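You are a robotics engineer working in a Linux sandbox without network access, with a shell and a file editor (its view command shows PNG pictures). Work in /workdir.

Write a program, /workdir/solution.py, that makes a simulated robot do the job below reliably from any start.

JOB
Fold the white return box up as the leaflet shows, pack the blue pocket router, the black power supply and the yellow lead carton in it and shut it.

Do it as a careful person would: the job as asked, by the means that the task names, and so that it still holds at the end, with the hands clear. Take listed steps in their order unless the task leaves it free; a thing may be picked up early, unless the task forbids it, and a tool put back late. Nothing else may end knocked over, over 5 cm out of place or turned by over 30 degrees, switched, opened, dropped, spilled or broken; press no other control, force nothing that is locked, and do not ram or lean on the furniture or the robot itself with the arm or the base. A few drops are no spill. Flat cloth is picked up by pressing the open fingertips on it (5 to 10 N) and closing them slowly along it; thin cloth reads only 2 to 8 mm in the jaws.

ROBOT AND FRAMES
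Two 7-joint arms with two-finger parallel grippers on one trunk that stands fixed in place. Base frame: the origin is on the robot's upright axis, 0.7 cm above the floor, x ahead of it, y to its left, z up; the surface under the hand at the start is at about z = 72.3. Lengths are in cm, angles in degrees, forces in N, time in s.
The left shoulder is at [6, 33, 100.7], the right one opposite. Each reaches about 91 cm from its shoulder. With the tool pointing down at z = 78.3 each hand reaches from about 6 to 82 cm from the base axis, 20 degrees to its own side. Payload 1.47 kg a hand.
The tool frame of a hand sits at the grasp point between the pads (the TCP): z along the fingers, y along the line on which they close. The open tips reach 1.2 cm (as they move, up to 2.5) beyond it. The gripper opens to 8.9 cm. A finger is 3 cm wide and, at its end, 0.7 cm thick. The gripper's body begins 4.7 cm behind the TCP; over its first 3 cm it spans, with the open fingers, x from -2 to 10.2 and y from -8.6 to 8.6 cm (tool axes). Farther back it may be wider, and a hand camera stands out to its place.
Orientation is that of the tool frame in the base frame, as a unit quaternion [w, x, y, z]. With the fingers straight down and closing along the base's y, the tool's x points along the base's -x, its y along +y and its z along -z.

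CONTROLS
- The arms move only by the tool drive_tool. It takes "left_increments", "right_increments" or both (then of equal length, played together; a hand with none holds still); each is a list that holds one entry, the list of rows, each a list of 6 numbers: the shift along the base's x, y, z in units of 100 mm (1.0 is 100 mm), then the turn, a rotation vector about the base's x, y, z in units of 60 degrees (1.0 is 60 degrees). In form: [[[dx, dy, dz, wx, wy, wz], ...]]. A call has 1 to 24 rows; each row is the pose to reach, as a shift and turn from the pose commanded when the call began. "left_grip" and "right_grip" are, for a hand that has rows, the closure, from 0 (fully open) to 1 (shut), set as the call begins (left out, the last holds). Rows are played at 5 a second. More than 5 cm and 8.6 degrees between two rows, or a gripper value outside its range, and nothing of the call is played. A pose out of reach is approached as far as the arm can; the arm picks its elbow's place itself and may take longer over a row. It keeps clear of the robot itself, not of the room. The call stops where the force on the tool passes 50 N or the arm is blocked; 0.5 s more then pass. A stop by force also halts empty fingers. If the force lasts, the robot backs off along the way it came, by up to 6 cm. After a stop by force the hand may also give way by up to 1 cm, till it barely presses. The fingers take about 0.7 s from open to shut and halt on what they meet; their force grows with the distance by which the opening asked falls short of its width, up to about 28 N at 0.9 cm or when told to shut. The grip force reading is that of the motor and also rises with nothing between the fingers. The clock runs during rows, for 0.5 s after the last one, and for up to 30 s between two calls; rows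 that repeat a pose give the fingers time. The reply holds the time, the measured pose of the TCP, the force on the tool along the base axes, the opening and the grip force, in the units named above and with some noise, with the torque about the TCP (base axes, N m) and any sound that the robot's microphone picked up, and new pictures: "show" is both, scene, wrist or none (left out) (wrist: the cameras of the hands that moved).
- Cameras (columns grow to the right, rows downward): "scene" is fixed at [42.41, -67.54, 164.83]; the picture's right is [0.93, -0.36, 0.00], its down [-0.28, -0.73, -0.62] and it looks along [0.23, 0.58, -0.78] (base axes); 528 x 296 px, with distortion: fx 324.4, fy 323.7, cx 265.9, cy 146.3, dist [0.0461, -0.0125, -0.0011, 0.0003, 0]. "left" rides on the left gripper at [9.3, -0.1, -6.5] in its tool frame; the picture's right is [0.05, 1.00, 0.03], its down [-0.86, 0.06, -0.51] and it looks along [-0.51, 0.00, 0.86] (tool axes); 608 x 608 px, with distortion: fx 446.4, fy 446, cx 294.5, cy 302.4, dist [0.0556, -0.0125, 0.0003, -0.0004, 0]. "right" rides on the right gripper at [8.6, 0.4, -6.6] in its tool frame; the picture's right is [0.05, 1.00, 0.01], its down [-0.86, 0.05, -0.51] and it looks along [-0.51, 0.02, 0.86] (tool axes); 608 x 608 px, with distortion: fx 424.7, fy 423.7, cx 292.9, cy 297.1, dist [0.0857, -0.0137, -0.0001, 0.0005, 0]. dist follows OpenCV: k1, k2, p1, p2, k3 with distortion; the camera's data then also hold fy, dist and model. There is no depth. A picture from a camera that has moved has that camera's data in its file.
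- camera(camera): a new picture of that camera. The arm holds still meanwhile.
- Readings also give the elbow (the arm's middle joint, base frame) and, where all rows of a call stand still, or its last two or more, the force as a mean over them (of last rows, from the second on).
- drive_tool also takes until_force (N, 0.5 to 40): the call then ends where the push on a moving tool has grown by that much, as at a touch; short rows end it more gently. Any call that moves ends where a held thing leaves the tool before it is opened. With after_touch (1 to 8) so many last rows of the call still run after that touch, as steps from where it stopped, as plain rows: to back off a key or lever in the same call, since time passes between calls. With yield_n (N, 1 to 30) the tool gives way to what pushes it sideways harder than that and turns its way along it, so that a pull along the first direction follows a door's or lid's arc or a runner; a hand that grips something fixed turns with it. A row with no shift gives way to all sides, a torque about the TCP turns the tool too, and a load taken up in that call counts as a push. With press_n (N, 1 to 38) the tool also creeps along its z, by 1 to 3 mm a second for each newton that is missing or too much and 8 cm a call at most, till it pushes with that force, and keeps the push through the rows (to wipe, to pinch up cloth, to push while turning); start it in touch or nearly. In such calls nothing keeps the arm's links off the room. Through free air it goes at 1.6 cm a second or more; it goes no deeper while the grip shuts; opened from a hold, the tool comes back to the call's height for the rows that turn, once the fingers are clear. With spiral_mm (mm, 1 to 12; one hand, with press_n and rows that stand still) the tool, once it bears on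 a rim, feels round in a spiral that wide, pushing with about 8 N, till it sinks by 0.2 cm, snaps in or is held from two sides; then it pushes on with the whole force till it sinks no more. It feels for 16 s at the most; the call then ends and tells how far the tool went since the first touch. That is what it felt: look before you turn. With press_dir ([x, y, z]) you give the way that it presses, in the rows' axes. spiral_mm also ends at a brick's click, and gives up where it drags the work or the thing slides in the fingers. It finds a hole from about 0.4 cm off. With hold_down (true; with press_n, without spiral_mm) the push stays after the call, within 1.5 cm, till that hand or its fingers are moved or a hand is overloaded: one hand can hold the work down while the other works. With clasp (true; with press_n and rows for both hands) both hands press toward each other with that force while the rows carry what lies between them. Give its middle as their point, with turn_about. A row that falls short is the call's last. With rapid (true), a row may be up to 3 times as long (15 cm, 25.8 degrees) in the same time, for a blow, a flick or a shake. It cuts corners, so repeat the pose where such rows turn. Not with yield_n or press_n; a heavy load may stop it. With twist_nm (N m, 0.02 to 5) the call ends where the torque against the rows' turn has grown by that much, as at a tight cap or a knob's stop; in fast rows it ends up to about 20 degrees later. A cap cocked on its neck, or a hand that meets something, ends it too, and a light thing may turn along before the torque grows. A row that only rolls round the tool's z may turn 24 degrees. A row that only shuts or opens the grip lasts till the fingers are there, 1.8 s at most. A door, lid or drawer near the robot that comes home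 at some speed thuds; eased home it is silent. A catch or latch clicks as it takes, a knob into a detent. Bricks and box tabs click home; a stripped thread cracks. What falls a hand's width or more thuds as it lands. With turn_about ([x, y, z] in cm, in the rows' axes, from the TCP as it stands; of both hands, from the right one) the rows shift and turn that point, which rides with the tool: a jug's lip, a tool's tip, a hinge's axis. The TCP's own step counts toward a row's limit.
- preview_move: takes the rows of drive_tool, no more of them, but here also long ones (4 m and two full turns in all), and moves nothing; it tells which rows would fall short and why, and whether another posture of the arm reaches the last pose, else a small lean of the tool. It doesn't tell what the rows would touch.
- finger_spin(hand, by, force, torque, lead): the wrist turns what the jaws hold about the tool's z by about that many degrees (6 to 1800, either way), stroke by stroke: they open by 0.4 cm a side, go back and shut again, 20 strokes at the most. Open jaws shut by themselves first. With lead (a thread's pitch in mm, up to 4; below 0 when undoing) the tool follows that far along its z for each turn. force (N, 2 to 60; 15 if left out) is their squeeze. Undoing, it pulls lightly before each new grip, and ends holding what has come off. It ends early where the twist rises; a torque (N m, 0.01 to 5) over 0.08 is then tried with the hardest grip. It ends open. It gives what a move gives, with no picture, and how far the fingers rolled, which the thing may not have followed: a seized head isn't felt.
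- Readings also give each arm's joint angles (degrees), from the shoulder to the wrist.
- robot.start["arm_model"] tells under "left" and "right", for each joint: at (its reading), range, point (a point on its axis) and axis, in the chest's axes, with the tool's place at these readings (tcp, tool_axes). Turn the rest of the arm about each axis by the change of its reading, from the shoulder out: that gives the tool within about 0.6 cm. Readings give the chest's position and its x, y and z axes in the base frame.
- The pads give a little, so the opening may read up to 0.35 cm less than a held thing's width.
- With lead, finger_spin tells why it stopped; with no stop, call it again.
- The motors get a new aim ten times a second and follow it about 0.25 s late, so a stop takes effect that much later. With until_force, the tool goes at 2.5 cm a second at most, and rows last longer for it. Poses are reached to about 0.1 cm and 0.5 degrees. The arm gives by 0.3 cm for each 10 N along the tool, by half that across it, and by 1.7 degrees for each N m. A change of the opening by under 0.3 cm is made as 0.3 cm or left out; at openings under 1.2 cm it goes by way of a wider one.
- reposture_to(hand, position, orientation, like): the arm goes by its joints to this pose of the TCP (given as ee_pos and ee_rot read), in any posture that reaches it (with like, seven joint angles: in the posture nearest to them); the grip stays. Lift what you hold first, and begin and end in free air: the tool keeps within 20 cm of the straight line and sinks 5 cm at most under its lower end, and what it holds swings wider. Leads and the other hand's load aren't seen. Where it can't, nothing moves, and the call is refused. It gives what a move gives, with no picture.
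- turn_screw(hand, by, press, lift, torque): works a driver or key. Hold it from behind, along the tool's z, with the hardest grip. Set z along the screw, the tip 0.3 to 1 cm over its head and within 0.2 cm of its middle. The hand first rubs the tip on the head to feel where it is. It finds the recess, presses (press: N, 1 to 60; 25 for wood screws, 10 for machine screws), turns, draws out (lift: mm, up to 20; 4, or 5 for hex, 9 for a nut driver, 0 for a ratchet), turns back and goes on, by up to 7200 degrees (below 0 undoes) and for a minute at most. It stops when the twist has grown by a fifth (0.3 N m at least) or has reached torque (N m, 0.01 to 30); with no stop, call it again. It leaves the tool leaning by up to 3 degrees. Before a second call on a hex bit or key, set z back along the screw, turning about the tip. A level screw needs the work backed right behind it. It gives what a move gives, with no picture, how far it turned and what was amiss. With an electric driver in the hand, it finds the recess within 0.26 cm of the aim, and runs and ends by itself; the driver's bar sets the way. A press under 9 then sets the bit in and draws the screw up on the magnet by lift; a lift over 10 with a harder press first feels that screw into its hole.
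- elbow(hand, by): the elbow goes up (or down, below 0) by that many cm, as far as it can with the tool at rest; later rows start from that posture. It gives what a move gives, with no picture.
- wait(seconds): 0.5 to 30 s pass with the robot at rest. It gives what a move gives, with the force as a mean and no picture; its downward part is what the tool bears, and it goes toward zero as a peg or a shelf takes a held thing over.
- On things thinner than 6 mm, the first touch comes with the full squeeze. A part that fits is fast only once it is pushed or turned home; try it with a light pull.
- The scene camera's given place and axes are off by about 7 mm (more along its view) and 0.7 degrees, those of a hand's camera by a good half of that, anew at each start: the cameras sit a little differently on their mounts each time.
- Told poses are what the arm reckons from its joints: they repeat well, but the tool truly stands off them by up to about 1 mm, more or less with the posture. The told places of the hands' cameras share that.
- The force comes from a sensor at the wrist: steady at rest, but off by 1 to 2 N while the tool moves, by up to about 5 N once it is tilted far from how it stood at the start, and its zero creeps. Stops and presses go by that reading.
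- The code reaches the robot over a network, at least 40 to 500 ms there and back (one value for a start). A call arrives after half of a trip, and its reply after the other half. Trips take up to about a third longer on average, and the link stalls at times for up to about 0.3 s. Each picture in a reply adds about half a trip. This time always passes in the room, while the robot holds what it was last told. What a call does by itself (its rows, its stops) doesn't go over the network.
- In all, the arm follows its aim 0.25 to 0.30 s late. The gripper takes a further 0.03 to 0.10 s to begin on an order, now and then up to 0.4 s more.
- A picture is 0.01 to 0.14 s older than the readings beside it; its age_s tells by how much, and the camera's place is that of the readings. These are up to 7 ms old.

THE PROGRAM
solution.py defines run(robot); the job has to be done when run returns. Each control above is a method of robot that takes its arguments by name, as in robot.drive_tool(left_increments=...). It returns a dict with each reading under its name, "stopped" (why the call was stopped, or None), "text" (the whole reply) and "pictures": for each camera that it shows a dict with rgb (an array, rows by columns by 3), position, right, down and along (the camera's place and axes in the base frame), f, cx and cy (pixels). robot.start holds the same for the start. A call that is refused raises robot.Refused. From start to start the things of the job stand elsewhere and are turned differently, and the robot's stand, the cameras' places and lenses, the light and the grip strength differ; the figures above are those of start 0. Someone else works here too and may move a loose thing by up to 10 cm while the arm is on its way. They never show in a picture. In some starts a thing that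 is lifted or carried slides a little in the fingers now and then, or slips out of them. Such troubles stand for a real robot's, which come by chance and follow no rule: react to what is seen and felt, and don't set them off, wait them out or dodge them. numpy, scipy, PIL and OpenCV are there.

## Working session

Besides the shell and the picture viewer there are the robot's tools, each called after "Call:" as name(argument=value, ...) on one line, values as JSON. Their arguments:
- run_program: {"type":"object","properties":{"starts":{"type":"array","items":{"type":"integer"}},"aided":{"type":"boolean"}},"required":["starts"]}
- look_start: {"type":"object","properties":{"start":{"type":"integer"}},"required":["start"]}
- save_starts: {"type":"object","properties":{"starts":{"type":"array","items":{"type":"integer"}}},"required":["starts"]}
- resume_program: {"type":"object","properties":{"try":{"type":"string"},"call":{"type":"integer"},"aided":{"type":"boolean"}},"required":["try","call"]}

Start 0 reads:
t: 0.0
left_ee_pos: [48.17, 9.17, 102.25]
left_ee_rot: [-0.002, -0.004, 1.0, -0.001]
left_contact_force: [0.0, 0.0, 0.0]
left_wrist_torque: [0.0, 0.0, 0.0]
left_gripper_width: 8.88
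left_gripper_force: 0.1
left_joint angles: [22.0, 1.3, 7.5, 106.2, 0.0, 72.6, -150.0]
left_elbow: [11.19, 30.19, 129.91]
right_ee_pos: [45.23, -24.35, 99.59]
right_ee_rot: [0.0, 0.0, 1.0, 0.0]
right_contact_force: [0.0, 0.0, 0.0]
right_wrist_torque: [0.0, 0.0, 0.0]
right_gripper_width: 8.88
right_gripper_force: 0.1
right_joint angles: [90.9, -39.4, -62.8, 124.5, -35.2, 78.6, -137.5]
right_elbow: [10.92, -49.69, 124.91]
chest position: [-0.0, 0.0, 100.69]
chest axes: [[1.0, -0.0002, 0.0], [0.0002, 1.0, 0.0], [0.0, 0.0, 1.0]]
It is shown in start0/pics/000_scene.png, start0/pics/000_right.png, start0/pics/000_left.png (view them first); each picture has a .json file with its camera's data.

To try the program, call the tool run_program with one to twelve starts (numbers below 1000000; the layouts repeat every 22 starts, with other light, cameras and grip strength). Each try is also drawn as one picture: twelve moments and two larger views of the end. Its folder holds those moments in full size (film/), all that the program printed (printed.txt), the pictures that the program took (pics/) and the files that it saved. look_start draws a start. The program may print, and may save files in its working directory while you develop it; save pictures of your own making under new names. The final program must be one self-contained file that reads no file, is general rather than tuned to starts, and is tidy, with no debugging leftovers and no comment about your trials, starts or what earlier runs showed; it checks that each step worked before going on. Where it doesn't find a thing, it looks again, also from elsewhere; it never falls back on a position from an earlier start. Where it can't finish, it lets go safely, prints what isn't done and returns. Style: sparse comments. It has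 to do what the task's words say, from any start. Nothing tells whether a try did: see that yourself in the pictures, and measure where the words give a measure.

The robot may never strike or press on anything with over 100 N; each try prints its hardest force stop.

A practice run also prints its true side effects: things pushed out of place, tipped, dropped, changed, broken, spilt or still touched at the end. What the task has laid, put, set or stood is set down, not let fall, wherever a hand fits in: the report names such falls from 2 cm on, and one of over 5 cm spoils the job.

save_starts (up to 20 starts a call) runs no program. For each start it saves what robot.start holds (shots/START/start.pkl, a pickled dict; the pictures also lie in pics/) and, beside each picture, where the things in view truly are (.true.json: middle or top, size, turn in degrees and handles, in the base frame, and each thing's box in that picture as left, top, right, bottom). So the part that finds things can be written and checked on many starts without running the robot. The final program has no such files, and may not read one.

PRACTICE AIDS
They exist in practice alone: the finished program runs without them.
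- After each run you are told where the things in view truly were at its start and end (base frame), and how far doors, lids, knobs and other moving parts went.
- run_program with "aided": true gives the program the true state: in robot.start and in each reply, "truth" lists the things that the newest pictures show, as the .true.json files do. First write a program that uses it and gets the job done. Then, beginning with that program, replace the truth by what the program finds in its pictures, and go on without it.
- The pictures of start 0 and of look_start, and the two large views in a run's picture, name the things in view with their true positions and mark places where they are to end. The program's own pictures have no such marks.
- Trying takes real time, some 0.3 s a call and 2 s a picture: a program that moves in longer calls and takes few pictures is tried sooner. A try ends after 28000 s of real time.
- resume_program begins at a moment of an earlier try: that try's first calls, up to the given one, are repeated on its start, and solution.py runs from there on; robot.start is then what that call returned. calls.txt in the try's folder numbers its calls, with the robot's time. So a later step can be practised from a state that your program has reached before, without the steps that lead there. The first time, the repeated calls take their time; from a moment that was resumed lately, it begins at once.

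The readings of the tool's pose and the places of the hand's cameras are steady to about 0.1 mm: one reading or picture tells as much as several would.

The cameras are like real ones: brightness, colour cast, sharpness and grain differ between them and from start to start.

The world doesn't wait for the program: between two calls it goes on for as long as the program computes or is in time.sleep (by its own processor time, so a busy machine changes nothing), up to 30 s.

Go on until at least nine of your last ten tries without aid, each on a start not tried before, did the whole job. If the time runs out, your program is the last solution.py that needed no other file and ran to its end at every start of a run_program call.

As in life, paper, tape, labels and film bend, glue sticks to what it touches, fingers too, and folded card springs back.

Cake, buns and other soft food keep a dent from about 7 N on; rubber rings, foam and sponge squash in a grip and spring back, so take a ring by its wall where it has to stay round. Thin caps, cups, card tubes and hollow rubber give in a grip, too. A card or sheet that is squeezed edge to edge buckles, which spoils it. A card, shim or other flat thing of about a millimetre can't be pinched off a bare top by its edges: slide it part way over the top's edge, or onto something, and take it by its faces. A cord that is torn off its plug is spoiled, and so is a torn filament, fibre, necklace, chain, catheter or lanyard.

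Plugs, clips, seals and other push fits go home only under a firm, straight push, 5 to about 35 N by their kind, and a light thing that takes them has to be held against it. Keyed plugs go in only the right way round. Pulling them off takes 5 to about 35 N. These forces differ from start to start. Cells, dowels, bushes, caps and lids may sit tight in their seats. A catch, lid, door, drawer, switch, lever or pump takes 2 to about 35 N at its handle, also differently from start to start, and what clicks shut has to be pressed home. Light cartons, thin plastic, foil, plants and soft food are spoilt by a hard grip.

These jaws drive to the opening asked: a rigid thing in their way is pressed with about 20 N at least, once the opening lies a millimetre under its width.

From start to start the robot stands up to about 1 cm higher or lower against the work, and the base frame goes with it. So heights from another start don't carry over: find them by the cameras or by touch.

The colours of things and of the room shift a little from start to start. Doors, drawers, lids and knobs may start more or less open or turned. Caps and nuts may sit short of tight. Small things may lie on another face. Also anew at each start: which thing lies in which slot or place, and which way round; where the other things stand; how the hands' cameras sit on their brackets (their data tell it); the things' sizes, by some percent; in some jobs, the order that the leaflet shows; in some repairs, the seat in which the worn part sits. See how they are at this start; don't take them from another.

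```bash
cd /workdir; ls -laR . | head -50; cat start0/pics/*.json; nproc; free -g; python3 -c "import cv2, scipy, numpy; print(cv2.__version__, scipy.__version__, numpy.__version__)"
```

```text
.:
total 16
drwxr-xr-x  4 agent agent 4096 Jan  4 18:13 .
drwxr-xr-x 22 root  root  4096 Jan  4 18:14 ..
drwxr-xr-x  2 agent agent 4096 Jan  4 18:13 pics
drwxr-xr-x  3 agent agent 4096 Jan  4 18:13 start0

./pics:
total 8
drwxr-xr-x 2 agent agent 4096 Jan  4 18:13 .
drwxr-xr-x 4 agent agent 4096 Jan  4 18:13 ..

./start0:
total 12
drwxr-xr-x 3 agent agent 4096 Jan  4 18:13 .
drwxr-xr-x 4 agent agent 4096 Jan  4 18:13 ..
drwxr-xr-x 2 agent agent 4096 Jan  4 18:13 pics

./start0/pics:
total 1216
drwxr-xr-x 2 agent agent   4096 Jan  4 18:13 .
drwxr-xr-x 3 agent agent   4096 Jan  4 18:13 ..
-rw-r--r-- 1 agent agent    273 Jan  1  1970 000_left.json
-rw-r--r-- 1 agent agent 450803 Jan  1  1970 000_left.png
-rw-r--r-- 1 agent agent    276 Jan  1  1970 000_right.json
-rw-r--r-- 1 agent agent 530729 Jan  1  1970 000_right.png
-rw-r--r-- 1 agent agent    276 Jan  1  1970 000_scene.json
-rw-r--r-- 1 agent agent 234958 Jan  1  1970 000_scene.png
{"position": [38.86, 9.03, 108.74], "right": [-0.0584, 0.9979, -0.0286], "down": [0.861, 0.0648, 0.5044], "along": [0.5052, 0.0049, -0.863], "f": 446.4, "cx": 294.5, "cy": 302.4, "fy": 446.0, "dist": [0.0556, -0.0125, 0.0003, -0.0004, 0], "model": "radial", "age_s": 0.137}{"position": [36.63, -24.02, 106.14], "right": [-0.0547, 0.9984, -0.0109], "down": [0.8609, 0.0527, 0.506], "along": [0.5057, 0.0183, -0.8625], "f": 424.7, "cx": 292.9, "cy": 297.1, "fy": 423.7, "dist": [0.0857, -0.0137, -0.0001, 0.0005, 0], "model": "radial", "age_s": 0.124}{"position": [42.41, -67.54, 164.83], "right": [0.9318, -0.3629, 0.0], "down": [-0.2837, -0.7284, -0.6236],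 "along": [0.2263, 0.5811, -0.7817], "f": 324.4, "cx": 265.9, "cy": 146.3, "fy": 323.7, "dist": [0.0461, -0.0125, -0.0011, 0.0003, 0], "model": "radial", "age_s": 0.123}2
               total        used        free      shared  buff/cache   available
Mem:               3           0           3           0           0           3
Swap:              0           0           0
4.12.0 1.16.1 2.3.5
```

View /workdir/start0/pics/000_scene.png

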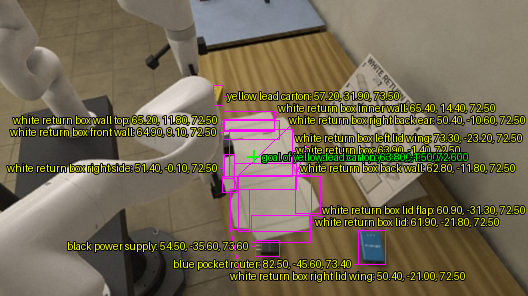

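View /workdir/start0/pics/000_right.png

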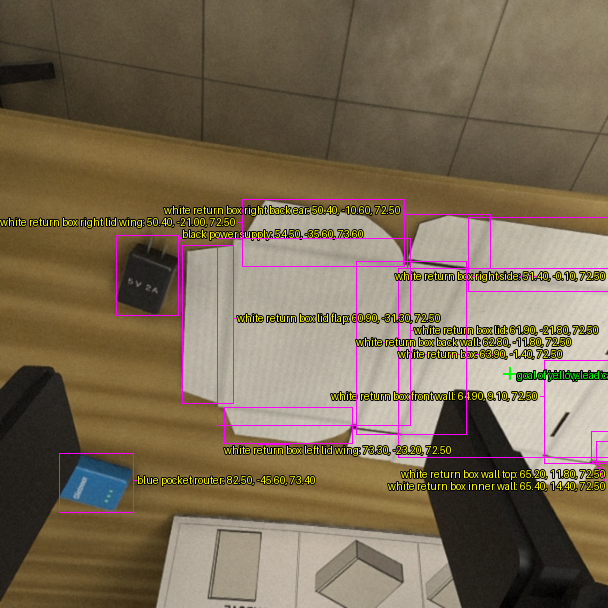

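View /workdir/start0/pics/000_left.png

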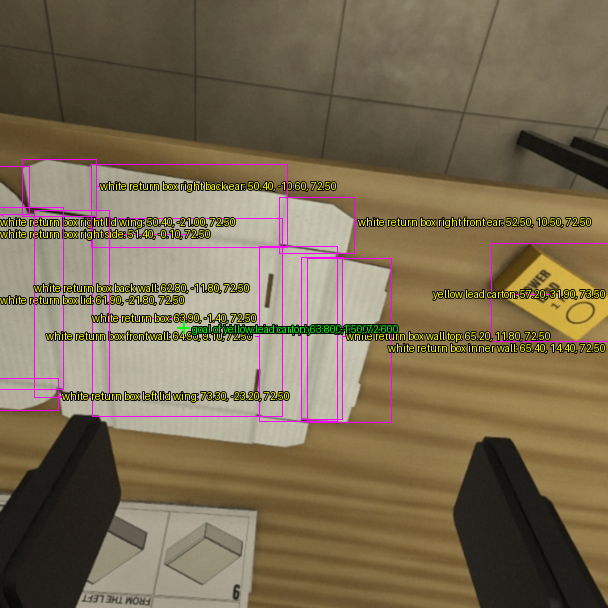

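Call:
save_starts(starts=[0,1,2,3,4,5,6,7,8,9])

```text
shots/0: start.pkl, pics/000_scene.true.json, pics/000_right.true.json, pics/000_left.true.json
shots/1: start.pkl, pics/000_scene.true.json, pics/000_right.true.json, pics/000_left.true.json
shots/2: start.pkl, pics/000_scene.true.json, pics/000_right.true.json, pics/000_left.true.json
shots/3: start.pkl, pics/000_scene.true.json, pics/000_right.true.json, pics/000_left.true.json
shots/4: start.pkl, pics/000_scene.true.json, pics/000_right.true.json, pics/000_left.true.json
shots/5: start.pkl, pics/000_scene.true.json, pics/000_right.true.json, pics/000_left.true.json
shots/6: start.pkl, pics/000_scene.true.json, pics/000_right.true.json, pics/000_left.true.json
shots/7: start.pkl, pics/000_scene.true.json, pics/000_right.true.json, pics/000_left.true.json
shots/8: start.pkl, pics/000_scene.true.json, pics/000_right.true.json, pics/000_left.true.json
shots/9: start.pkl, pics/000_scene.true.json, pics/000_right.true.json, pics/000_left.true.json
```

```bash
cd /workdir; ls shots/0 shots/0/pics; cat shots/0/pics/000_scene.true.json; echo; python3 -c "
import pickle
d=pickle.load(open('shots/0/start.pkl','rb'))
for k,v in d.items():
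    if k=='pictures':
        for c,p in v.items(): print(c,{a:(b if a!='rgb' else b.shape) for a,b in p.items()})
    else: print(k,':',v)
"
```

```text
shots/0:
pics
start.pkl

shots/0/pics:
000_left.json
000_left.png
000_left.true.json
000_right.json
000_right.png
000_right.true.json
000_scene.json
000_scene.png
000_scene.true.json
{"time_s": 0.0, "things": [{"name": "white return box", "centre": [63.9, -1.4, 72.5], "size": [20.3, 16.3, 0.3], "yaw": 174.0, "tilt": 0, "foot_top_z": [72.3, 72.6], "box": [229, 129, 292, 176]}, {"name": "blue pocket router", "centre": [82.5, -45.6, 73.4], "size": [6.0, 8.7, 2.1], "yaw": 157.0, "tilt": 0, "foot_top_z": [72.3, 74.4], "box": [358, 230, 385, 264]}, {"name": "white return box inside", "top": [63.8, -1.5, 72.6], "size": [17.6, 12.6], "yaw": 174.0}, {"name": "black power supply", "centre": [54.5, -35.6, 73.6], "size": [3.7, 6.7, 2.5], "yaw": 69.0, "tilt": 0, "foot_top_z": [72.3, 74.8], "box": [255, 240, 279, 256]}, {"name": "yellow lead carton", "centre": [57.2, 31.9, 73.5], "size": [4.5, 9.1, 2.3], "yaw": 151.0, "tilt": 0, "foot_top_z": [72.3, 74.7], "box": [213, 85, 223, 105]}, {"name": "white return box right lid wing", "centre": [50.4, -21.0, 72.5], "handles": [[49.0, -21.9, 72.5]], "moves": "turns", "axis": [0.1, 1.0, 0.0], "pivot": [52.2, -20.9, 72.5], "now": 0.0, "shut_open": [90.0, 0.0], "box": [230, 189, 249, 229]}, {"name": "white return box right front ear", "centre": [52.5, 10.5, 72.5], "handles": [[53.1, 12.8, 72.5]], "moves": "turns", "axis": [1.0, -0.1, 0.0], "pivot": [52.1, 7.6, 72.5], "now": -0.0, "shut_open": [90.0, 0.0]}, {"name": "white return box right back ear", "centre": [50.4, -10.6, 72.5], "handles": [[50.6, -12.6, 72.5]], "moves": "turns", "axis": [-1.0, 0.1, 0.0], "pivot": [50.6, -7.9, 72.5], "now": 0.0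, "shut_open": [90.0, 0.0], "box": [222, 176, 237, 192]}, {"name": "white return box right side", "centre": [51.4, -0.1, 72.5], "moves": "turns", "axis": [0.1, 1.0, 0.0], "pivot": [53.8, -0.4, 72.5], "now": 0.0, "shut_open": [90.0, 0.0], "box": [224, 154, 234, 178]}, {"name": "white return box lid", "centre": [61.9, -21.8, 72.5], "moves": "turns", "axis": [-1.0, 0.1, 0.0], "pivot": [62.6, -14.2, 72.5], "now": 0.0, "shut_open": [90.0, 0.0], "box": [238, 175, 311, 231]}, {"name": "white return box lid flap", "centre": [60.9, -31.3, 72.5], "handles": [[60.8, -32.5, 72.5]], "moves": "turns", "axis": [-1.0, 0.1, 0.0], "pivot": [61.1, -29.4, 72.5], "now": 0.0, "shut_open": [90.0, 0.0], "box": [251, 215, 310, 242]}, {"name": "white return box front wall", "centre": [64.9, 9.1, 72.5], "moves": "turns", "axis": [1.0, -0.1, 0.0], "pivot": [64.7, 6.8, 72.5], "now": -0.0, "shut_open": [90.0, 0.0], "box": [223, 120, 279, 139]}, {"name": "white return box wall top", "centre": [65.2, 11.8, 72.5], "moves": "turns", "axis": [1.0, -0.1, 0.0], "pivot": [65.1, 11.4, 72.5], "now": -0.0, "shut_open": [90.0, 0.0], "box": [224, 119, 274, 131]}, {"name": "white return box back wall", "centre": [62.8, -11.8, 72.5], "moves": "turns", "axis": [-1.0, 0.1, 0.0], "pivot": [63.1, -9.5, 72.5], "now": -0.0, "shut_open": [90.0, 0.0], "box": [234, 163, 296, 189]}, {"name": "white return box inner wall", "centre": [65.4, 14.4, 72.5], "handles": [[65.6, 15.9, 72.5]], "moves": "turns", "axis": [1.0, -0.1, 0.0], "pivot": [65.2, 12.1, 72.5], "now": 0.0, "shut_open": [90.0, 0.0], "box": [223, 111, 274, 130]}, {"name": "white return box left lid wing", "centre": [73.3, -23.2, 72.5], "handles": [[74.5, -24.4, 72.5]], "moves": "turns", "axis": [-0.1, -1.0, 0.0], "pivot": [71.5, -22.8, 72.5], "now": 0.0, "shut_open":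 [90.0, 0.0], "box": [295, 176, 320, 213]}]}
stopped : None
text : t: 0.0
left_ee_pos: [48.17, 9.17, 102.25]
left_ee_rot: [-0.002, -0.004, 1.0, -0.001]
left_contact_force: [0.0, 0.0, 0.0]
left_wrist_torque: [0.0, 0.0, 0.0]
left_gripper_width: 8.88
left_gripper_force: 0.1
left_joint angles: [22.0, 1.3, 7.5, 106.2, 0.0, 72.6, -150.0]
left_elbow: [11.19, 30.19, 129.91]
right_ee_pos: [45.23, -24.35, 99.59]
right_ee_rot: [0.0, 0.0, 1.0, 0.0]
right_contact_force: [0.0, 0.0, 0.0]
right_wrist_torque: [0.0, 0.0, 0.0]
right_gripper_width: 8.88
right_gripper_force: 0.1
right_joint angles: [90.9, -39.4, -62.8, 124.5, -35.2, 78.6, -137.5]
right_elbow: [10.92, -49.69, 124.91]
chest position: [-0.0, 0.0, 100.69]
chest axes: [[1.0, -0.0002, 0.0], [0.0002, 1.0, 0.0], [0.0, 0.0, 1.0]]
t : 0.0
left_ee_pos : [48.17, 9.17, 102.25]
left_ee_rot : [-0.002, -0.004, 1.0, -0.001]
left_contact_force : [0.0, 0.0, 0.0]
left_wrist_torque : [0.0, 0.0, 0.0]
left_gripper_width : 8.88
left_gripper_force : 0.1
left_joint angles : [22.0, 1.3, 7.5, 106.2, 0.0, 72.6, -150.0]
left_elbow : [11.19, 30.19, 129.91]
right_ee_pos : [45.23, -24.35, 99.59]
right_ee_rot : [0.0, 0.0, 1.0, 0.0]
right_contact_force : [0.0, 0.0, 0.0]
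right_wrist_torque : [0.0, 0.0, 0.0]
right_gripper_width : 8.88
right_gripper_force : 0.1
right_joint angles : [90.9, -39.4, -62.8, 124.5, -35.2, 78.6, -137.5]
right_elbow : [10.92, -49.69, 124.91]
chest position : [-0.0, 0.0, 100.69]
chest axes : [[1.0, -0.0002, 0.0], [0.0002, 1.0, 0.0], [0.0, 0.0, 1.0]]
scene {'position': array([ 42.41, -67.54, 164.83]), 'right': array([ 0.9318, -0.3629,  0.    ]), 'down': array([-0.2837, -0.7284, -0.6236]), 'along': array([ 0.2263,  0.5811, -0.7817]), 'f': 324.4, 'cx': 265.9, 'cy': 146.3, 'fy': 323.7, 'dist': array([ 0.0461, -0.0125, -0.0011,  0.0003,  0.    ]), 'model': 'radial', 'age_s': 0.123, 'rgb': (296, 528, 3)}
right {'position': array([ 36.63, -24.02, 106.14]), 'right': array([-0.0547,  0.9984, -0.0109]), 'down': array([0.8609, 0.0527, 0.506 ]), 'along': array([ 0.5057,  0.0183, -0.8625]), 'f': 424.7, 'cx': 292.9, 'cy': 297.1, 'fy': 423.7, 'dist': array([ 0.0857, -0.0137, -0.0001,  0.0005,  0.    ]), 'model': 'radial', 'age_s': 0.124, 'rgb': (608, 608, 3)}
left {'position': array([ 38.86,   9.03, 108.74]), 'right': array([-0.0584,  0.9979, -0.0286]), 'down': array([0.861 , 0.0648, 0.5044]), 'along': array([ 0.5052,  0.0049, -0.863 ]), 'f': 446.4, 'cx': 294.5, 'cy': 302.4, 'fy': 446.0, 'dist': array([ 0.0556, -0.0125,  0.0003, -0.0004,  0.    ]), 'model': 'radial', 'age_s': 0.137, 'rgb': (608, 608, 3)}
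arm_model : {'left': {'at': [21.96, 1.28, 7.52, 106.24, -0.03, 72.63, -150.04], 'range': [[-175.0, 175.0], [-116.0, 118.0], [-175.0, 175.0], [-3.0, 181.0], [-175.0, 175.0], [-95.0, 178.0], [-175.0, 175.0]], 'point': [[6.0, 33.0, 0.0], [6.0, 33.0, 0.0], [6.61, 32.75, 29.29], [11.18, 30.17, 29.18], [41.64, 12.94, 26.26], [41.64, 12.94, 26.26], [48.22, 9.19, 16.54]], 'axis': [[0.0, 0.0, -1.0], [0.3739, 0.9275, 0.0], [-0.0208, 0.0084, -0.9998], [0.4921, 0.8705, -0.0029], [-0.8298, 0.4701, 0.3009], [0.4922, 0.8705, -0.0025], [0.0033, 0.001, 1.0]], 'slides': [False, False, False, False, False, False, False], 'tcp': [48.17, 9.18, 1.56], 'tool_axes': [[-1.0, -0.0082, 0.0033], [-0.0082, 1.0, -0.0009], [-0.0033, -0.001, -1.0]]}, 'right': {'at': [90.86, -39.44, -62.79, 124.52, -35.23, 78.57, -137.51], 'range': [[-175.0, 175.0], [-116.0, 118.0], [-175.0, 175.0], [-3.0, 181.0], [-175.0, 175.0], [-95.0, 178.0], [-175.0, 175.0]], 'point': [[6.0, -33.0, 0.0], [6.0, -33.0, 0.0], [6.28, -51.61, 22.63], [10.92, -49.69, 24.15], [39.62, -29.46, 23.57], [39.62, -29.46, 23.57], [45.23, -24.33, 13.87]], 'axis': [[0.0, 0.0, 1.0], [-0.9999, -0.015, 0.0], [0.0096, -0.6352, 0.7723], [-0.4676, 0.6798, 0.565], [0.7229, 0.6619, -0.1983], [-0.6754, 0.7374, -0.0005], [0.0003, -0.0004, -1.0]], 'slides': [False, False, False, False, False, False, False], 'tcp': [45.23, -24.34, -1.11], 'tool_axes': [[-1.0, 0.0001, -0.0003], [0.0001, 1.0, -0.0004], [0.0003, -0.0004, -1.0]]}}
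```

```bash
cd /workdir; mkdir -p v; python3 -c "
import cv2, numpy as np
ims=[cv2.imread(f'shots/{i}/pics/000_scene.png') for i in range(9)]
cv2.imwrite('v/scenes.png', np.vstack([np.hstack(ims[i*3:i*3+3]) for i in range(3)]))
for i in range(4):
    cv2.imwrite(f'v/w{i}.png', np.hstack([cv2.imread(f'shots/{i}/pics/000_{c}.png') for c in ['right','left']]))
"
python3 - <<'E'
import json
for i in range(10):
    T={}
    for c in ['scene','left','right']:
        for t in json.load(open(f'shots/{i}/pics/000_{c}.true.json'))['things']:
            T[t['name']]=t
    print(i)
    for n,t in T.items():
        if i==0 or 'moves' not in t:
            print('  ',{k:v for k,v in t.items() if k!='box'})
E
```

```text
0
   {'name': 'white return box', 'centre': [63.9, -1.4, 72.5], 'size': [20.3, 16.3, 0.3], 'yaw': 174.0, 'tilt': 0, 'foot_top_z': [72.3, 72.6]}
   {'name': 'blue pocket router', 'centre': [82.5, -45.6, 73.4], 'size': [6.0, 8.7, 2.1], 'yaw': 157.0, 'tilt': 0, 'foot_top_z': [72.3, 74.4]}
   {'name': 'white return box inside', 'top': [63.8, -1.5, 72.6], 'size': [17.6, 12.6], 'yaw': 174.0}
   {'name': 'black power supply', 'centre': [54.5, -35.6, 73.6], 'size': [3.7, 6.7, 2.5], 'yaw': 69.0, 'tilt': 0, 'foot_top_z': [72.3, 74.8]}
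   {'name': 'yellow lead carton', 'centre': [57.2, 31.9, 73.5], 'size': [4.5, 9.1, 2.3], 'yaw': 151.0, 'tilt': 0, 'foot_top_z': [72.3, 74.7]}
   {'name': 'white return box right lid wing', 'centre': [50.4, -21.0, 72.5], 'handles': [[49.0, -21.9, 72.5]], 'moves': 'turns', 'axis': [0.1, 1.0, 0.0], 'pivot': [52.2, -20.9, 72.5], 'now': 0.0, 'shut_open': [90.0, 0.0]}
   {'name': 'white return box right front ear', 'centre': [52.5, 10.5, 72.5], 'handles': [[53.1, 12.8, 72.5]], 'moves': 'turns', 'axis': [1.0, -0.1, 0.0], 'pivot': [52.1, 7.6, 72.5], 'now': -0.0, 'shut_open': [90.0, 0.0]}
   {'name': 'white return box right back ear', 'centre': [50.4, -10.6, 72.5], 'handles': [[50.6, -12.6, 72.5]], 'moves': 'turns', 'axis': [-1.0, 0.1, 0.0], 'pivot': [50.6, -7.9, 72.5], 'now': 0.0, 'shut_open': [90.0, 0.0]}
   {'name': 'white return box right side', 'centre': [51.4, -0.1, 72.5], 'moves': 'turns', 'axis': [0.1, 1.0, 0.0], 'pivot': [53.8, -0.4, 72.5], 'now': 0.0, 'shut_open': [90.0, 0.0]}
   {'name': 'white return box lid', 'centre': [61.9, -21.8, 72.5], 'moves': 'turns', 'axis': [-1.0, 0.1, 0.0], 'pivot': [62.6, -14.2, 72.5], 'now': 0.0, 'shut_open': [90.0, 0.0]}
   {'name': 'white return box lid flap', 'centre': [60.9, -31.3, 72.5], 'handles': [[60.8, -32.5, 72.5]], 'moves': 'turns', 'axis': [-1.0, 0.1, 0.0], 'pivot': [61.1, -29.4, 72.5], 'now': 0.0, 'shut_open': [90.0, 0.0]}
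   {'name': 'white return box front wall', 'centre': [64.9, 9.1, 72.5], 'moves': 'turns', 'axis': [1.0, -0.1, 0.0], 'pivot': [64.7, 6.8, 72.5], 'now': -0.0, 'shut_open': [90.0, 0.0]}
   {'name': 'white return box wall top', 'centre': [65.2, 11.8, 72.5], 'moves': 'turns', 'axis': [1.0, -0.1, 0.0], 'pivot': [65.1, 11.4, 72.5], 'now': -0.0, 'shut_open': [90.0, 0.0]}
   {'name': 'white return box back wall', 'centre': [62.8, -11.8, 72.5], 'moves': 'turns', 'axis': [-1.0, 0.1, 0.0], 'pivot': [63.1, -9.5, 72.5], 'now': -0.0, 'shut_open': [90.0, 0.0]}
   {'name': 'white return box inner wall', 'centre': [65.4, 14.4, 72.5], 'handles': [[65.6, 15.9, 72.5]], 'moves': 'turns', 'axis': [1.0, -0.1, 0.0], 'pivot': [65.2, 12.1, 72.5], 'now': 0.0, 'shut_open': [90.0, 0.0]}
   {'name': 'white return box left lid wing', 'centre': [73.3, -23.2, 72.5], 'handles': [[74.5, -24.4, 72.5]], 'moves': 'turns', 'axis': [-0.1, -1.0, 0.0], 'pivot': [71.5, -22.8, 72.5], 'now': 0.0, 'shut_open': [90.0, 0.0]}
1
   {'name': 'white return box', 'centre': [61.2, -6.2, 73.7], 'size': [20.3, 16.3, 0.3], 'yaw': -10.0, 'tilt': 0, 'foot_top_z': [73.5, 73.8]}
   {'name': 'blue pocket router', 'centre': [58.2, -45.2, 74.5], 'size': [5.2, 7.7, 2.0], 'yaw': -144.0, 'tilt': 0, 'foot_top_z': [73.5, 75.6]}
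   {'name': 'white return box inside', 'top': [61.2, -6.0, 73.8], 'size': [17.6, 12.6], 'yaw': -10.0}
   {'name': 'black power supply', 'centre': [50.4, 25.9, 74.6], 'size': [4.0, 7.2, 2.1], 'yaw': 162.0, 'tilt': 0, 'foot_top_z': [73.5, 75.6]}
   {'name': 'yellow lead carton', 'centre': [63.7, -30.7, 74.6], 'size': [4.6, 9.3, 2.1], 'yaw': -171.0, 'tilt': 0, 'foot_top_z': [73.5, 75.6]}
2
   {'name': 'white return box', 'centre': [58.9, -15.7, 73.9], 'size': [20.3, 16.3, 0.3], 'yaw': 30.0, 'tilt': 0, 'foot_top_z': [73.7, 74.0]}
   {'name': 'blue pocket router', 'centre': [62.4, 25.1, 74.9], 'size': [5.3, 7.8, 2.3], 'yaw': 30.0, 'tilt': 0, 'foot_top_z': [73.7, 76.1]}
   {'name': 'white return box inside', 'top': [58.8, -15.5, 74.0], 'size': [17.6, 12.6], 'yaw': 30.0}
   {'name': 'black power supply', 'centre': [70.1, -54.4, 74.9], 'size': [3.9, 6.9, 2.2], 'yaw': -107.0, 'tilt': 0, 'foot_top_z': [73.7, 76.0]}
   {'name': 'yellow lead carton', 'centre': [56.9, -41.6, 74.8], 'size': [4.6, 9.1, 2.0], 'yaw': -106.0, 'tilt': 0, 'foot_top_z': [73.7, 75.8]}
3
   {'name': 'white return box', 'centre': [62.9, -12.5, 73.0], 'size': [20.3, 16.3, 0.3], 'yaw': 8.0, 'tilt': 0, 'foot_top_z': [72.8, 73.1]}
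   {'name': 'blue pocket router', 'centre': [71.6, 35.0, 73.9], 'size': [5.2, 7.6, 2.2], 'yaw': -134.0, 'tilt': 0, 'foot_top_z': [72.8, 75.0]}
   {'name': 'white return box inside', 'top': [62.9, -12.3, 73.1], 'size': [17.6, 12.6], 'yaw': 8.0}
   {'name': 'black power supply', 'centre': [59.9, -48.6, 73.9], 'size': [3.8, 6.8, 2.2], 'yaw': 55.0, 'tilt': 0, 'foot_top_z': [72.8, 75.0]}
   {'name': 'yellow lead carton', 'centre': [61.0, -36.1, 73.9], 'size': [4.6, 9.1, 2.2], 'yaw': -91.0, 'tilt': 0, 'foot_top_z': [72.8, 75.0]}
4
   {'name': 'white return box', 'centre': [64.5, -1.5, 74.1], 'size': [20.3, 16.3, 0.3], 'yaw': 9.0, 'tilt': 0, 'foot_top_z': [74.0, 74.3]}
   {'name': 'blue pocket router', 'centre': [62.8, 47.0, 75.1], 'size': [5.9, 8.7, 2.3], 'yaw': 37.0, 'tilt': 0, 'foot_top_z': [74.0, 76.3]}
   {'name': 'white return box inside', 'top': [64.5, -1.3, 74.3], 'size': [17.6, 12.6], 'yaw': 9.0}
   {'name': 'black power supply', 'centre': [61.4, -43.0, 75.2], 'size': [4.1, 7.4, 2.5], 'yaw': 133.0, 'tilt': 0, 'foot_top_z': [74.0, 76.5]}
   {'name': 'yellow lead carton', 'centre': [55.4, -27.2, 75.1], 'size': [4.8, 9.6, 2.3], 'yaw': -90.0, 'tilt': 0, 'foot_top_z': [74.0, 76.3]}
5
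   {'name': 'white return box', 'centre': [60.6, -0.2, 72.9], 'size': [20.3, 16.3, 0.3], 'yaw': 15.0, 'tilt': 0, 'foot_top_z': [72.8, 73.1]}
   {'name': 'blue pocket router', 'centre': [75.2, -21.0, 73.9], 'size': [5.2, 7.6, 2.2], 'yaw': 146.0, 'tilt': 0, 'foot_top_z': [72.8, 75.0]}
   {'name': 'white return box inside', 'top': [60.5, -0.1, 73.1], 'size': [17.6, 12.6], 'yaw': 15.0}
   {'name': 'black power supply', 'centre': [58.8, 43.6, 73.9], 'size': [4.3, 7.8, 2.2], 'yaw': -97.0, 'tilt': 0, 'foot_top_z': [72.8, 75.0]}
   {'name': 'yellow lead carton', 'centre': [66.1, -34.6, 73.8], 'size': [4.8, 9.6, 2.1], 'yaw': -149.0, 'tilt': 0, 'foot_top_z': [72.8, 74.9]}
6
   {'name': 'white return box', 'centre': [58.2, -16.5, 72.4], 'size': [20.3, 16.3, 0.3], 'yaw': 2.0, 'tilt': 0, 'foot_top_z': [72.3, 72.6]}
   {'name': 'blue pocket router', 'centre': [55.6, -46.1, 73.5], 'size': [6.0, 8.9, 2.4], 'yaw': -112.0, 'tilt': 0, 'foot_top_z': [72.3, 74.6]}
   {'name': 'white return box inside', 'top': [58.2, -16.3, 72.6], 'size': [17.6, 12.6], 'yaw': 2.0}
   {'name': 'black power supply', 'centre': [45.5, -46.4, 73.5], 'size': [4.2, 7.6, 2.5], 'yaw': 20.0, 'tilt': 0, 'foot_top_z': [72.3, 74.8]}
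   {'name': 'yellow lead carton', 'centre': [67.8, 24.7, 73.4], 'size': [4.3, 8.6, 2.3], 'yaw': 102.0, 'tilt': 0, 'foot_top_z': [72.3, 74.5]}
7
   {'name': 'white return box', 'centre': [55.1, -11.3, 72.9], 'size': [20.3, 16.3, 0.3], 'yaw': 3.0, 'tilt': 0, 'foot_top_z': [72.8, 73.1]}
   {'name': 'blue pocket router', 'centre': [51.0, -36.8, 73.8], 'size': [5.8, 8.6, 2.1], 'yaw': 72.0, 'tilt': 0, 'foot_top_z': [72.8, 74.9]}
   {'name': 'white return box inside', 'top': [55.1, -11.1, 73.1], 'size': [17.6, 12.6], 'yaw': 3.0}
   {'name': 'black power supply', 'centre': [58.2, 32.3, 73.9], 'size': [3.7, 6.7, 2.3], 'yaw': -36.0, 'tilt': 0, 'foot_top_z': [72.8, 75.1]}
   {'name': 'yellow lead carton', 'centre': [66.0, -35.7, 73.9], 'size': [4.4, 8.7, 2.2], 'yaw': 14.0, 'tilt': 0, 'foot_top_z': [72.8, 75.0]}
8
   {'name': 'white return box', 'centre': [60.7, -5.0, 73.5], 'size': [20.3, 16.3, 0.3], 'yaw': 49.0, 'tilt': 0, 'foot_top_z': [73.4, 73.7]}
   {'name': 'blue pocket router', 'centre': [49.4, -42.2, 74.4], 'size': [5.3, 7.8, 2.1], 'yaw': -20.0, 'tilt': 0, 'foot_top_z': [73.4, 75.5]}
   {'name': 'white return box inside', 'top': [60.5, -4.8, 73.7], 'size': [17.6, 12.6], 'yaw': 49.0}
   {'name': 'black power supply', 'centre': [74.1, -37.8, 74.5], 'size': [3.9, 7.0, 2.2], 'yaw': 156.0, 'tilt': 0, 'foot_top_z': [73.4, 75.6]}
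   {'name': 'yellow lead carton', 'centre': [53.2, 36.9, 74.5], 'size': [4.2, 8.3, 2.3], 'yaw': -23.0, 'tilt': 0, 'foot_top_z': [73.4, 75.6]}
9
   {'name': 'white return box', 'centre': [54.3, -19.3, 73.4], 'size': [20.3, 16.3, 0.3], 'yaw': 3.0, 'tilt': 0, 'foot_top_z': [73.2, 73.5]}
   {'name': 'blue pocket router', 'centre': [72.1, -45.5, 74.4], 'size': [5.9, 8.6, 2.3], 'yaw': 119.0, 'tilt': 0, 'foot_top_z': [73.2, 75.5]}
   {'name': 'white return box inside', 'top': [54.3, -19.1, 73.5], 'size': [17.6, 12.6], 'yaw': 3.0}
   {'name': 'black power supply', 'centre': [55.4, 20.3, 74.4], 'size': [3.8, 6.8, 2.3], 'yaw': 118.0, 'tilt': 0, 'foot_top_z': [73.2, 75.5]}
   {'name': 'yellow lead carton', 'centre': [74.2, -36.2, 74.3], 'size': [4.4, 8.8, 2.1], 'yaw': 85.0, 'tilt': 0, 'foot_top_z': [73.2, 75.3]}
```

View /workdir/v/scenes.png

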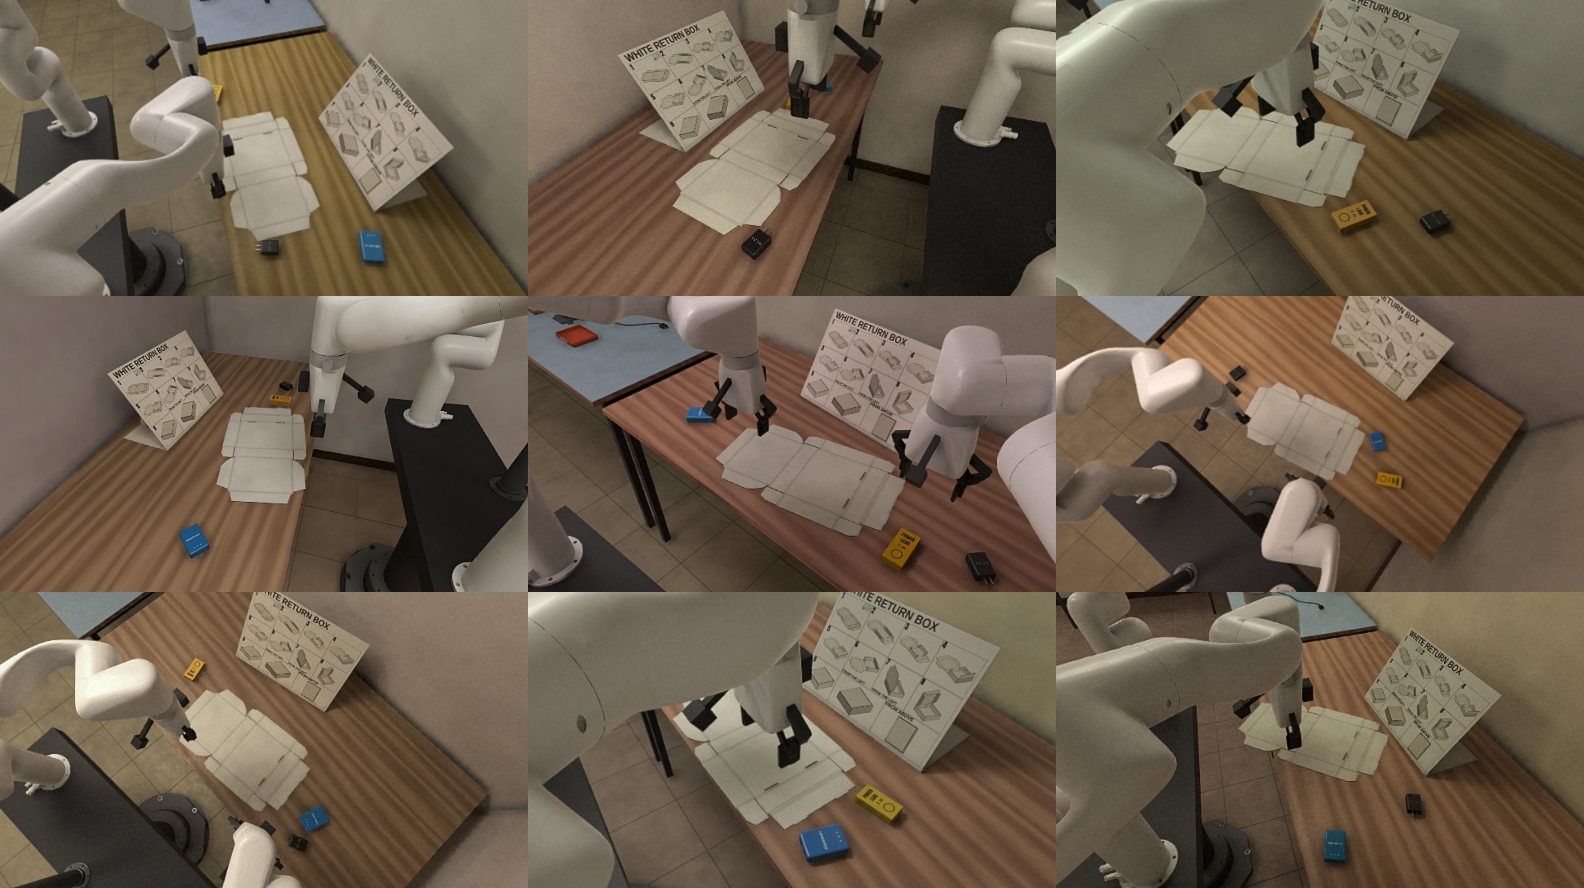

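View /workdir/v/w0.png

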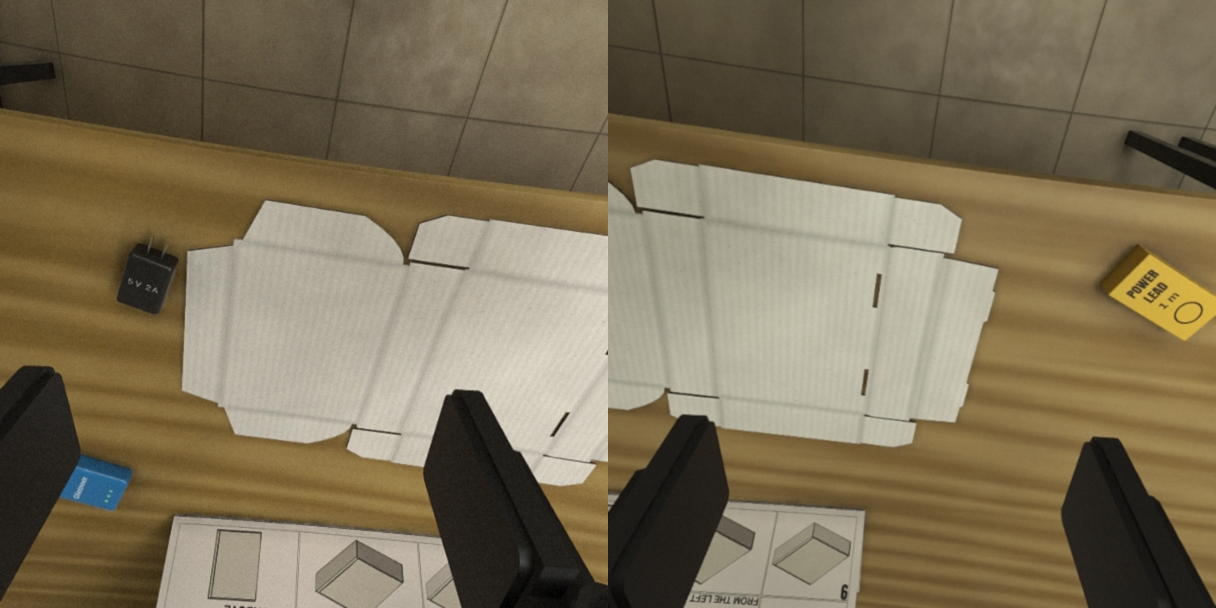

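Call:
save_starts(starts=[10,11,12,13,14,15,16,17,18,19,20,21,22,23,24,25,26,27,28,29])

```text
shots/10: start.pkl, pics/000_scene.true.json, pics/000_right.true.json, pics/000_left.true.json
shots/11: start.pkl, pics/000_scene.true.json, pics/000_right.true.json, pics/000_left.true.json
shots/12: start.pkl, pics/000_scene.true.json, pics/000_right.true.json, pics/000_left.true.json
shots/13: start.pkl, pics/000_scene.true.json, pics/000_right.true.json, pics/000_left.true.json
shots/14: start.pkl, pics/000_scene.true.json, pics/000_right.true.json, pics/000_left.true.json
shots/15: start.pkl, pics/000_scene.true.json, pics/000_right.true.json, pics/000_left.true.json
shots/16: start.pkl, pics/000_scene.true.json, pics/000_right.true.json, pics/000_left.true.json
shots/17: start.pkl, pics/000_scene.true.json, pics/000_right.true.json, pics/000_left.true.json
shots/18: start.pkl, pics/000_scene.true.json, pics/000_right.true.json, pics/000_left.true.json
shots/19: start.pkl, pics/000_scene.true.json, pics/000_right.true.json, pics/000_left.true.json
shots/20: start.pkl, pics/000_scene.true.json, pics/000_right.true.json, pics/000_left.true.json
shots/21: start.pkl, pics/000_scene.true.json, pics/000_right.true.json, pics/000_left.true.json
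shots/22: start.pkl, pics/000_scene.true.json, pics/000_right.true.json, pics/000_left.true.json
shots/23: start.pkl, pics/000_scene.true.json, pics/000_right.true.json, pics/000_left.true.json
shots/24: start.pkl, pics/000_scene.true.json, pics/000_right.true.json, pics/000_left.true.json
shots/25: start.pkl, pics/000_scene.true.json, pics/000_right.true.json, pics/000_left.true.json
shots/26: start.pkl, pics/000_scene.true.json, pics/000_right.true.json, pics/000_left.true.json
shots/27: start.pkl, pics/000_scene.true.json, pics/000_right.true.json, pics/000_left.true.json
shots/28: start.pkl, pics/000_scene.true.json, pics/000_right.true.json, pics/000_left.true.json
shots/29: start.pkl, pics/000_scene.true.json, pics/000_right.true.json, pics/000_left.true.json
```

```bash
cd /workdir; cat > truth.py <<'E'
import json, pickle, numpy as np
def truth(i):
    T={}
    for c in ['scene','left','right']:
        for t in json.load(open(f'shots/{i}/pics/000_{c}.true.json'))['things']:
            T[t['name'].replace('white return box ','')]=t
    return T
def start(i): return pickle.load(open(f'shots/{i}/start.pkl','rb'))
E
python3 - <<'E'
from truth import *
names=set()
for i in range(30):
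    T=truth(i); s=start(i)
    names|=set(T)
    b=T['white return box']
    c=np.array(b['centre'])
    l=np.array(T['lid']['centre'])-c if 'lid' in T else c-np.array(T['inner wall']['centre'])
    a=np.degrees(np.arctan2(l[1],l[0]))
    v=l[:2]/np.linalg.norm(l[:2]); u=np.array([v[1],-v[0]])
    def rel(n):
        if n not in T: return None
        p=np.array(T[n]['centre']); 
        return '(%.0f,%.0f|%.0f,%.0f)'%(p[0],p[1],(p-c)[:2]@u,(p-c)[:2]@v)
    print(i,b['centre'],b['size'][:2],b['yaw'],'liddir %.0f'%a,[rel(n) for n in ['blue pocket router','black power supply','yellow lead carton']],'sh',s['chest position'][2], s['arm_model']['left']['point'][0], 'L',np.round(s['left_ee_pos']),'R',np.round(s['right_ee_pos']))
print(names)
E
python3 -c "
import cv2, numpy as np
ims=[cv2.imread(f'shots/{i}/pics/000_scene.png') for i in range(9,24)]
cv2.imwrite('v/scenes.png', np.vstack([np.hstack(ims[i*3:i*3+3]) for i in range(5)]))
"
```

```text
0 [63.9, -1.4, 72.5] [20.3, 16.3] 174.0 liddir -96 ['(82,-46|-23,42)', '(54,-36|6,35)', '(57,32|10,-32)'] sh 100.69 [6.0, 33.0, 0.0] L [ 48.   9. 102.] R [ 45. -24. 100.]
1 [61.2, -6.2, 73.7] [20.3, 16.3] -10.0 liddir 80 ['(58,-45|4,-39)', '(50,26|-16,30)', '(64,-31|7,-24)'] sh 100.7 [6.0, 33.0, 0.0] L [ 44.  14. 106.] R [ 41. -30. 104.]
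2 [58.9, -15.7, 73.9] [20.3, 16.3] 30.0 liddir 120 ['(62,25|23,34)', '(70,-54|-9,-39)', '(57,-42|-15,-22)'] sh 100.71 [6.0, 33.0, 0.0] L [ 39.   5. 108.] R [ 44. -37. 107.]
3 [62.9, -12.5, 73.0] [20.3, 16.3] 8.0 liddir 98 ['(72,35|16,46)', '(60,-49|-8,-35)', '(61,-36|-5,-23)'] sh 100.7 [6.0, 33.0, 0.0] L [45. 12. 99.] R [ 39. -32. 107.]
4 [64.5, -1.5, 74.1] [20.3, 16.3] 9.0 liddir 99 ['(63,47|6,48)', '(61,-43|-9,-41)', '(55,-27|-13,-24)'] sh 100.7 [6.0, 33.0, 0.0] L [48. 11. 98.] R [ 53. -29. 100.]
5 [60.6, -0.2, 72.9] [20.3, 16.3] 15.0 liddir 105 ['(75,-21|9,-24)', '(59,44|10,43)', '(66,-35|-4,-35)'] sh 100.69 [6.0, 33.0, 0.0] L [46. 21. 98.] R [ 43. -16. 102.]
6 [58.2, -16.5, 72.4] [20.3, 16.3] 2.0 liddir 92 ['(56,-46|-4,-29)', '(46,-46|-14,-29)', '(68,25|11,41)'] sh 100.69 [6.0, 33.0, 0.0] L [ 46.   1. 105.] R [ 38. -34.  98.]
7 [55.1, -11.3, 72.9] [20.3, 16.3] 3.0 liddir 93 ['(51,-37|-5,-25)', '(58,32|5,43)', '(66,-36|10,-25)'] sh 100.68 [6.0, 33.0, 0.0] L [46.  7. 97.] R [ 42. -33. 104.]
8 [60.7, -5.0, 73.5] [20.3, 16.3] 49.0 liddir 139 ['(49,-42|-36,-16)', '(74,-38|-16,-32)', '(53,37|27,33)'] sh 100.69 [6.0, 33.0, 0.0] L [ 45.  11. 101.] R [ 44. -24. 100.]
9 [54.3, -19.3, 73.4] [20.3, 16.3] 3.0 liddir 93 ['(72,-46|16,-27)', '(55,20|3,39)', '(74,-36|19,-18)'] sh 100.69 [6.0, 33.0, 0.0] L [ 46.  -1. 106.] R [ 43. -40. 103.]
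10 [57.0, 3.6, 73.5] [20.3, 16.3] -38.0 liddir 51 ['(56,-31|20,-28)', '(52,44|-28,28)', '(47,-26|11,-29)'] sh 100.69 [6.0, 33.0, 0.0] L [ 42.  19. 108.] R [ 47. -19.  99.]
11 [40.8, -0.9, 74.0] [20.3, 16.3] -23.0 liddir 67 ['(39,-32|11,-30)', '(33,33|-21,28)', '(57,-25|25,-16)'] sh 100.69 [6.0, 33.0, 0.0] L [ 45.  11. 104.] R [ 42. -19. 105.]
12 [60.4, -5.1, 73.9] [20.3, 16.3] -8.0 liddir 82 ['(51,-40|-4,-36)', '(71,-46|16,-39)', '(82,25|17,33)'] sh 100.71 [6.0, 33.0, 0.0] L [ 45.  12. 102.] R [ 43. -32. 103.]
13 [57.1, 6.0, 73.5] [20.3, 16.3] 38.0 liddir 128 ['(58,51|29,35)', '(57,-19|-15,-20)', '(65,-28|-14,-32)'] sh 100.69 [6.0, 33.0, 0.0] L [ 40.  24. 105.] R [ 44. -15. 104.]
14 [56.1, -15.3, 73.7] [20.3, 16.3] 1.0 liddir 91 ['(58,-41|1,-26)', '(66,29|11,44)', '(46,-48|-10,-33)'] sh 100.71 [6.0, 33.0, 0.0] L [ 39.   4. 106.] R [ 42. -30. 104.]
15 [63.3, -22.5, 73.5] [20.3, 16.3] -15.0 liddir 75 ['(65,34|-12,55)', '(51,-45|-6,-25)', '(65,-48|8,-24)'] sh 100.72 [6.0, 33.0, 0.0] L [ 39.   3. 108.] R [ 42. -33. 101.]
16 [58.9, 12.7, 72.3] [20.3, 16.3] 136.0 liddir -134 ['(60,-29|-30,30)', '(76,-10|-28,5)', '(48,48|32,-18)'] sh 100.69 [6.0, 33.0, 0.0] L [ 39.  25. 105.] R [ 44. -13. 101.]
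17 [56.5, 15.6, 72.4] [20.3, 16.3] -174.0 liddir -84 ['(48,-26|12,41)', '(61,45|-8,-29)', '(61,-24|-1,40)'] sh 100.69 [6.0, 33.0, 0.0] L [ 45.  31. 106.] R [ 58. -17.  97.]
18 [59.4, 4.7, 73.3] [20.3, 16.3] -179.0 liddir -89 ['(54,-33|6,38)', '(54,-51|6,56)', '(53,35|6,-31)'] sh 100.69 [6.0, 33.0, 0.0] L [ 43.  16. 107.] R [ 39. -25. 107.]
19 [60.2, -1.1, 73.0] [20.3, 16.3] -16.0 liddir 74 ['(60,-29|8,-27)', '(60,39|-11,39)', '(78,-37|27,-30)'] sh 100.72 [6.0, 33.0, 0.0] L [ 43.  18. 102.] R [ 42. -19. 101.]
20 [58.9, -8.0, 72.9] [20.3, 16.3] 1.0 liddir 91 ['(76,38|18,45)', '(54,-33|-5,-25)', '(84,-29|25,-21)'] sh 100.69 [6.0, 33.0, 0.0] L [ 44.  14. 107.] R [ 45. -28.  98.]
21 [65.7, -5.4, 73.9] [20.3, 16.3] 148.0 liddir -122 ['(56,21|22,-17)', '(58,-47|-16,39)', '(74,-30|-20,16)'] sh 100.7 [6.0, 33.0, 0.0] L [ 45.  10. 105.] R [ 43. -33. 107.]
22 [63.9, -1.4, 72.5] [20.3, 16.3] 174.0 liddir -96 ['(82,-46|-23,42)', '(54,-36|6,35)', '(57,32|10,-32)'] sh 100.7 [6.0, 33.0, 0.0] L [ 48.  10. 102.] R [ 47. -28. 103.]
23 [61.2, -6.2, 73.7] [20.3, 16.3] -10.0 liddir 80 ['(58,-45|4,-39)', '(50,26|-16,30)', '(64,-31|7,-24)'] sh 100.7 [6.0, 33.0, 0.0] L [45. 12. 99.] R [ 40. -23. 107.]
24 [58.9, -15.7, 73.9] [20.3, 16.3] 30.0 liddir 120 ['(62,25|23,34)', '(70,-54|-9,-39)', '(57,-42|-15,-22)'] sh 100.69 [6.0, 33.0, 0.0] L [ 55.   8. 103.] R [ 50. -42.  99.]
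25 [62.9, -12.5, 73.0] [20.3, 16.3] 8.0 liddir 98 ['(72,35|16,46)', '(60,-49|-8,-35)', '(61,-36|-5,-23)'] sh 100.71 [6.0, 33.0, 0.0] L [ 46.   5. 102.] R [ 28. -66.  99.]
26 [64.5, -1.5, 74.1] [20.3, 16.3] 9.0 liddir 99 ['(63,47|6,48)', '(61,-43|-9,-41)', '(55,-27|-13,-24)'] sh 100.7 [6.0, 33.0, 0.0] L [52. 22. 98.] R [ 51. -31. 101.]
27 [60.6, -0.2, 72.9] [20.3, 16.3] 15.0 liddir 105 ['(75,-21|9,-24)', '(59,44|10,43)', '(66,-35|-4,-35)'] sh 100.69 [6.0, 33.0, 0.0] L [48. 22. 97.] R [ 57. -27.  97.]
28 [58.2, -16.5, 72.4] [20.3, 16.3] 2.0 liddir 92 ['(56,-46|-4,-29)', '(46,-46|-14,-29)', '(68,25|11,41)'] sh 100.7 [6.0, 33.0, 0.0] L [51. -1. 96.] R [ 45. -42.  98.]
29 [55.1, -11.3, 72.9] [20.3, 16.3] 3.0 liddir 93 ['(51,-37|-5,-25)', '(58,32|5,43)', '(66,-36|10,-25)'] sh 100.7 [6.0, 33.0, 0.0] L [45. 11. 97.] R [ 43. -31. 100.]
{'left back ear', 'right back ear', 'inside', 'wall top', 'yellow lead carton', 'right lid wing', 'left front ear', 'inner wall', 'black power supply', 'back wall', 'lid', 'lid flap', 'front wall', 'right side', 'white return box', 'left lid wing', 'right front ear', 'blue pocket router', 'left side'}
```

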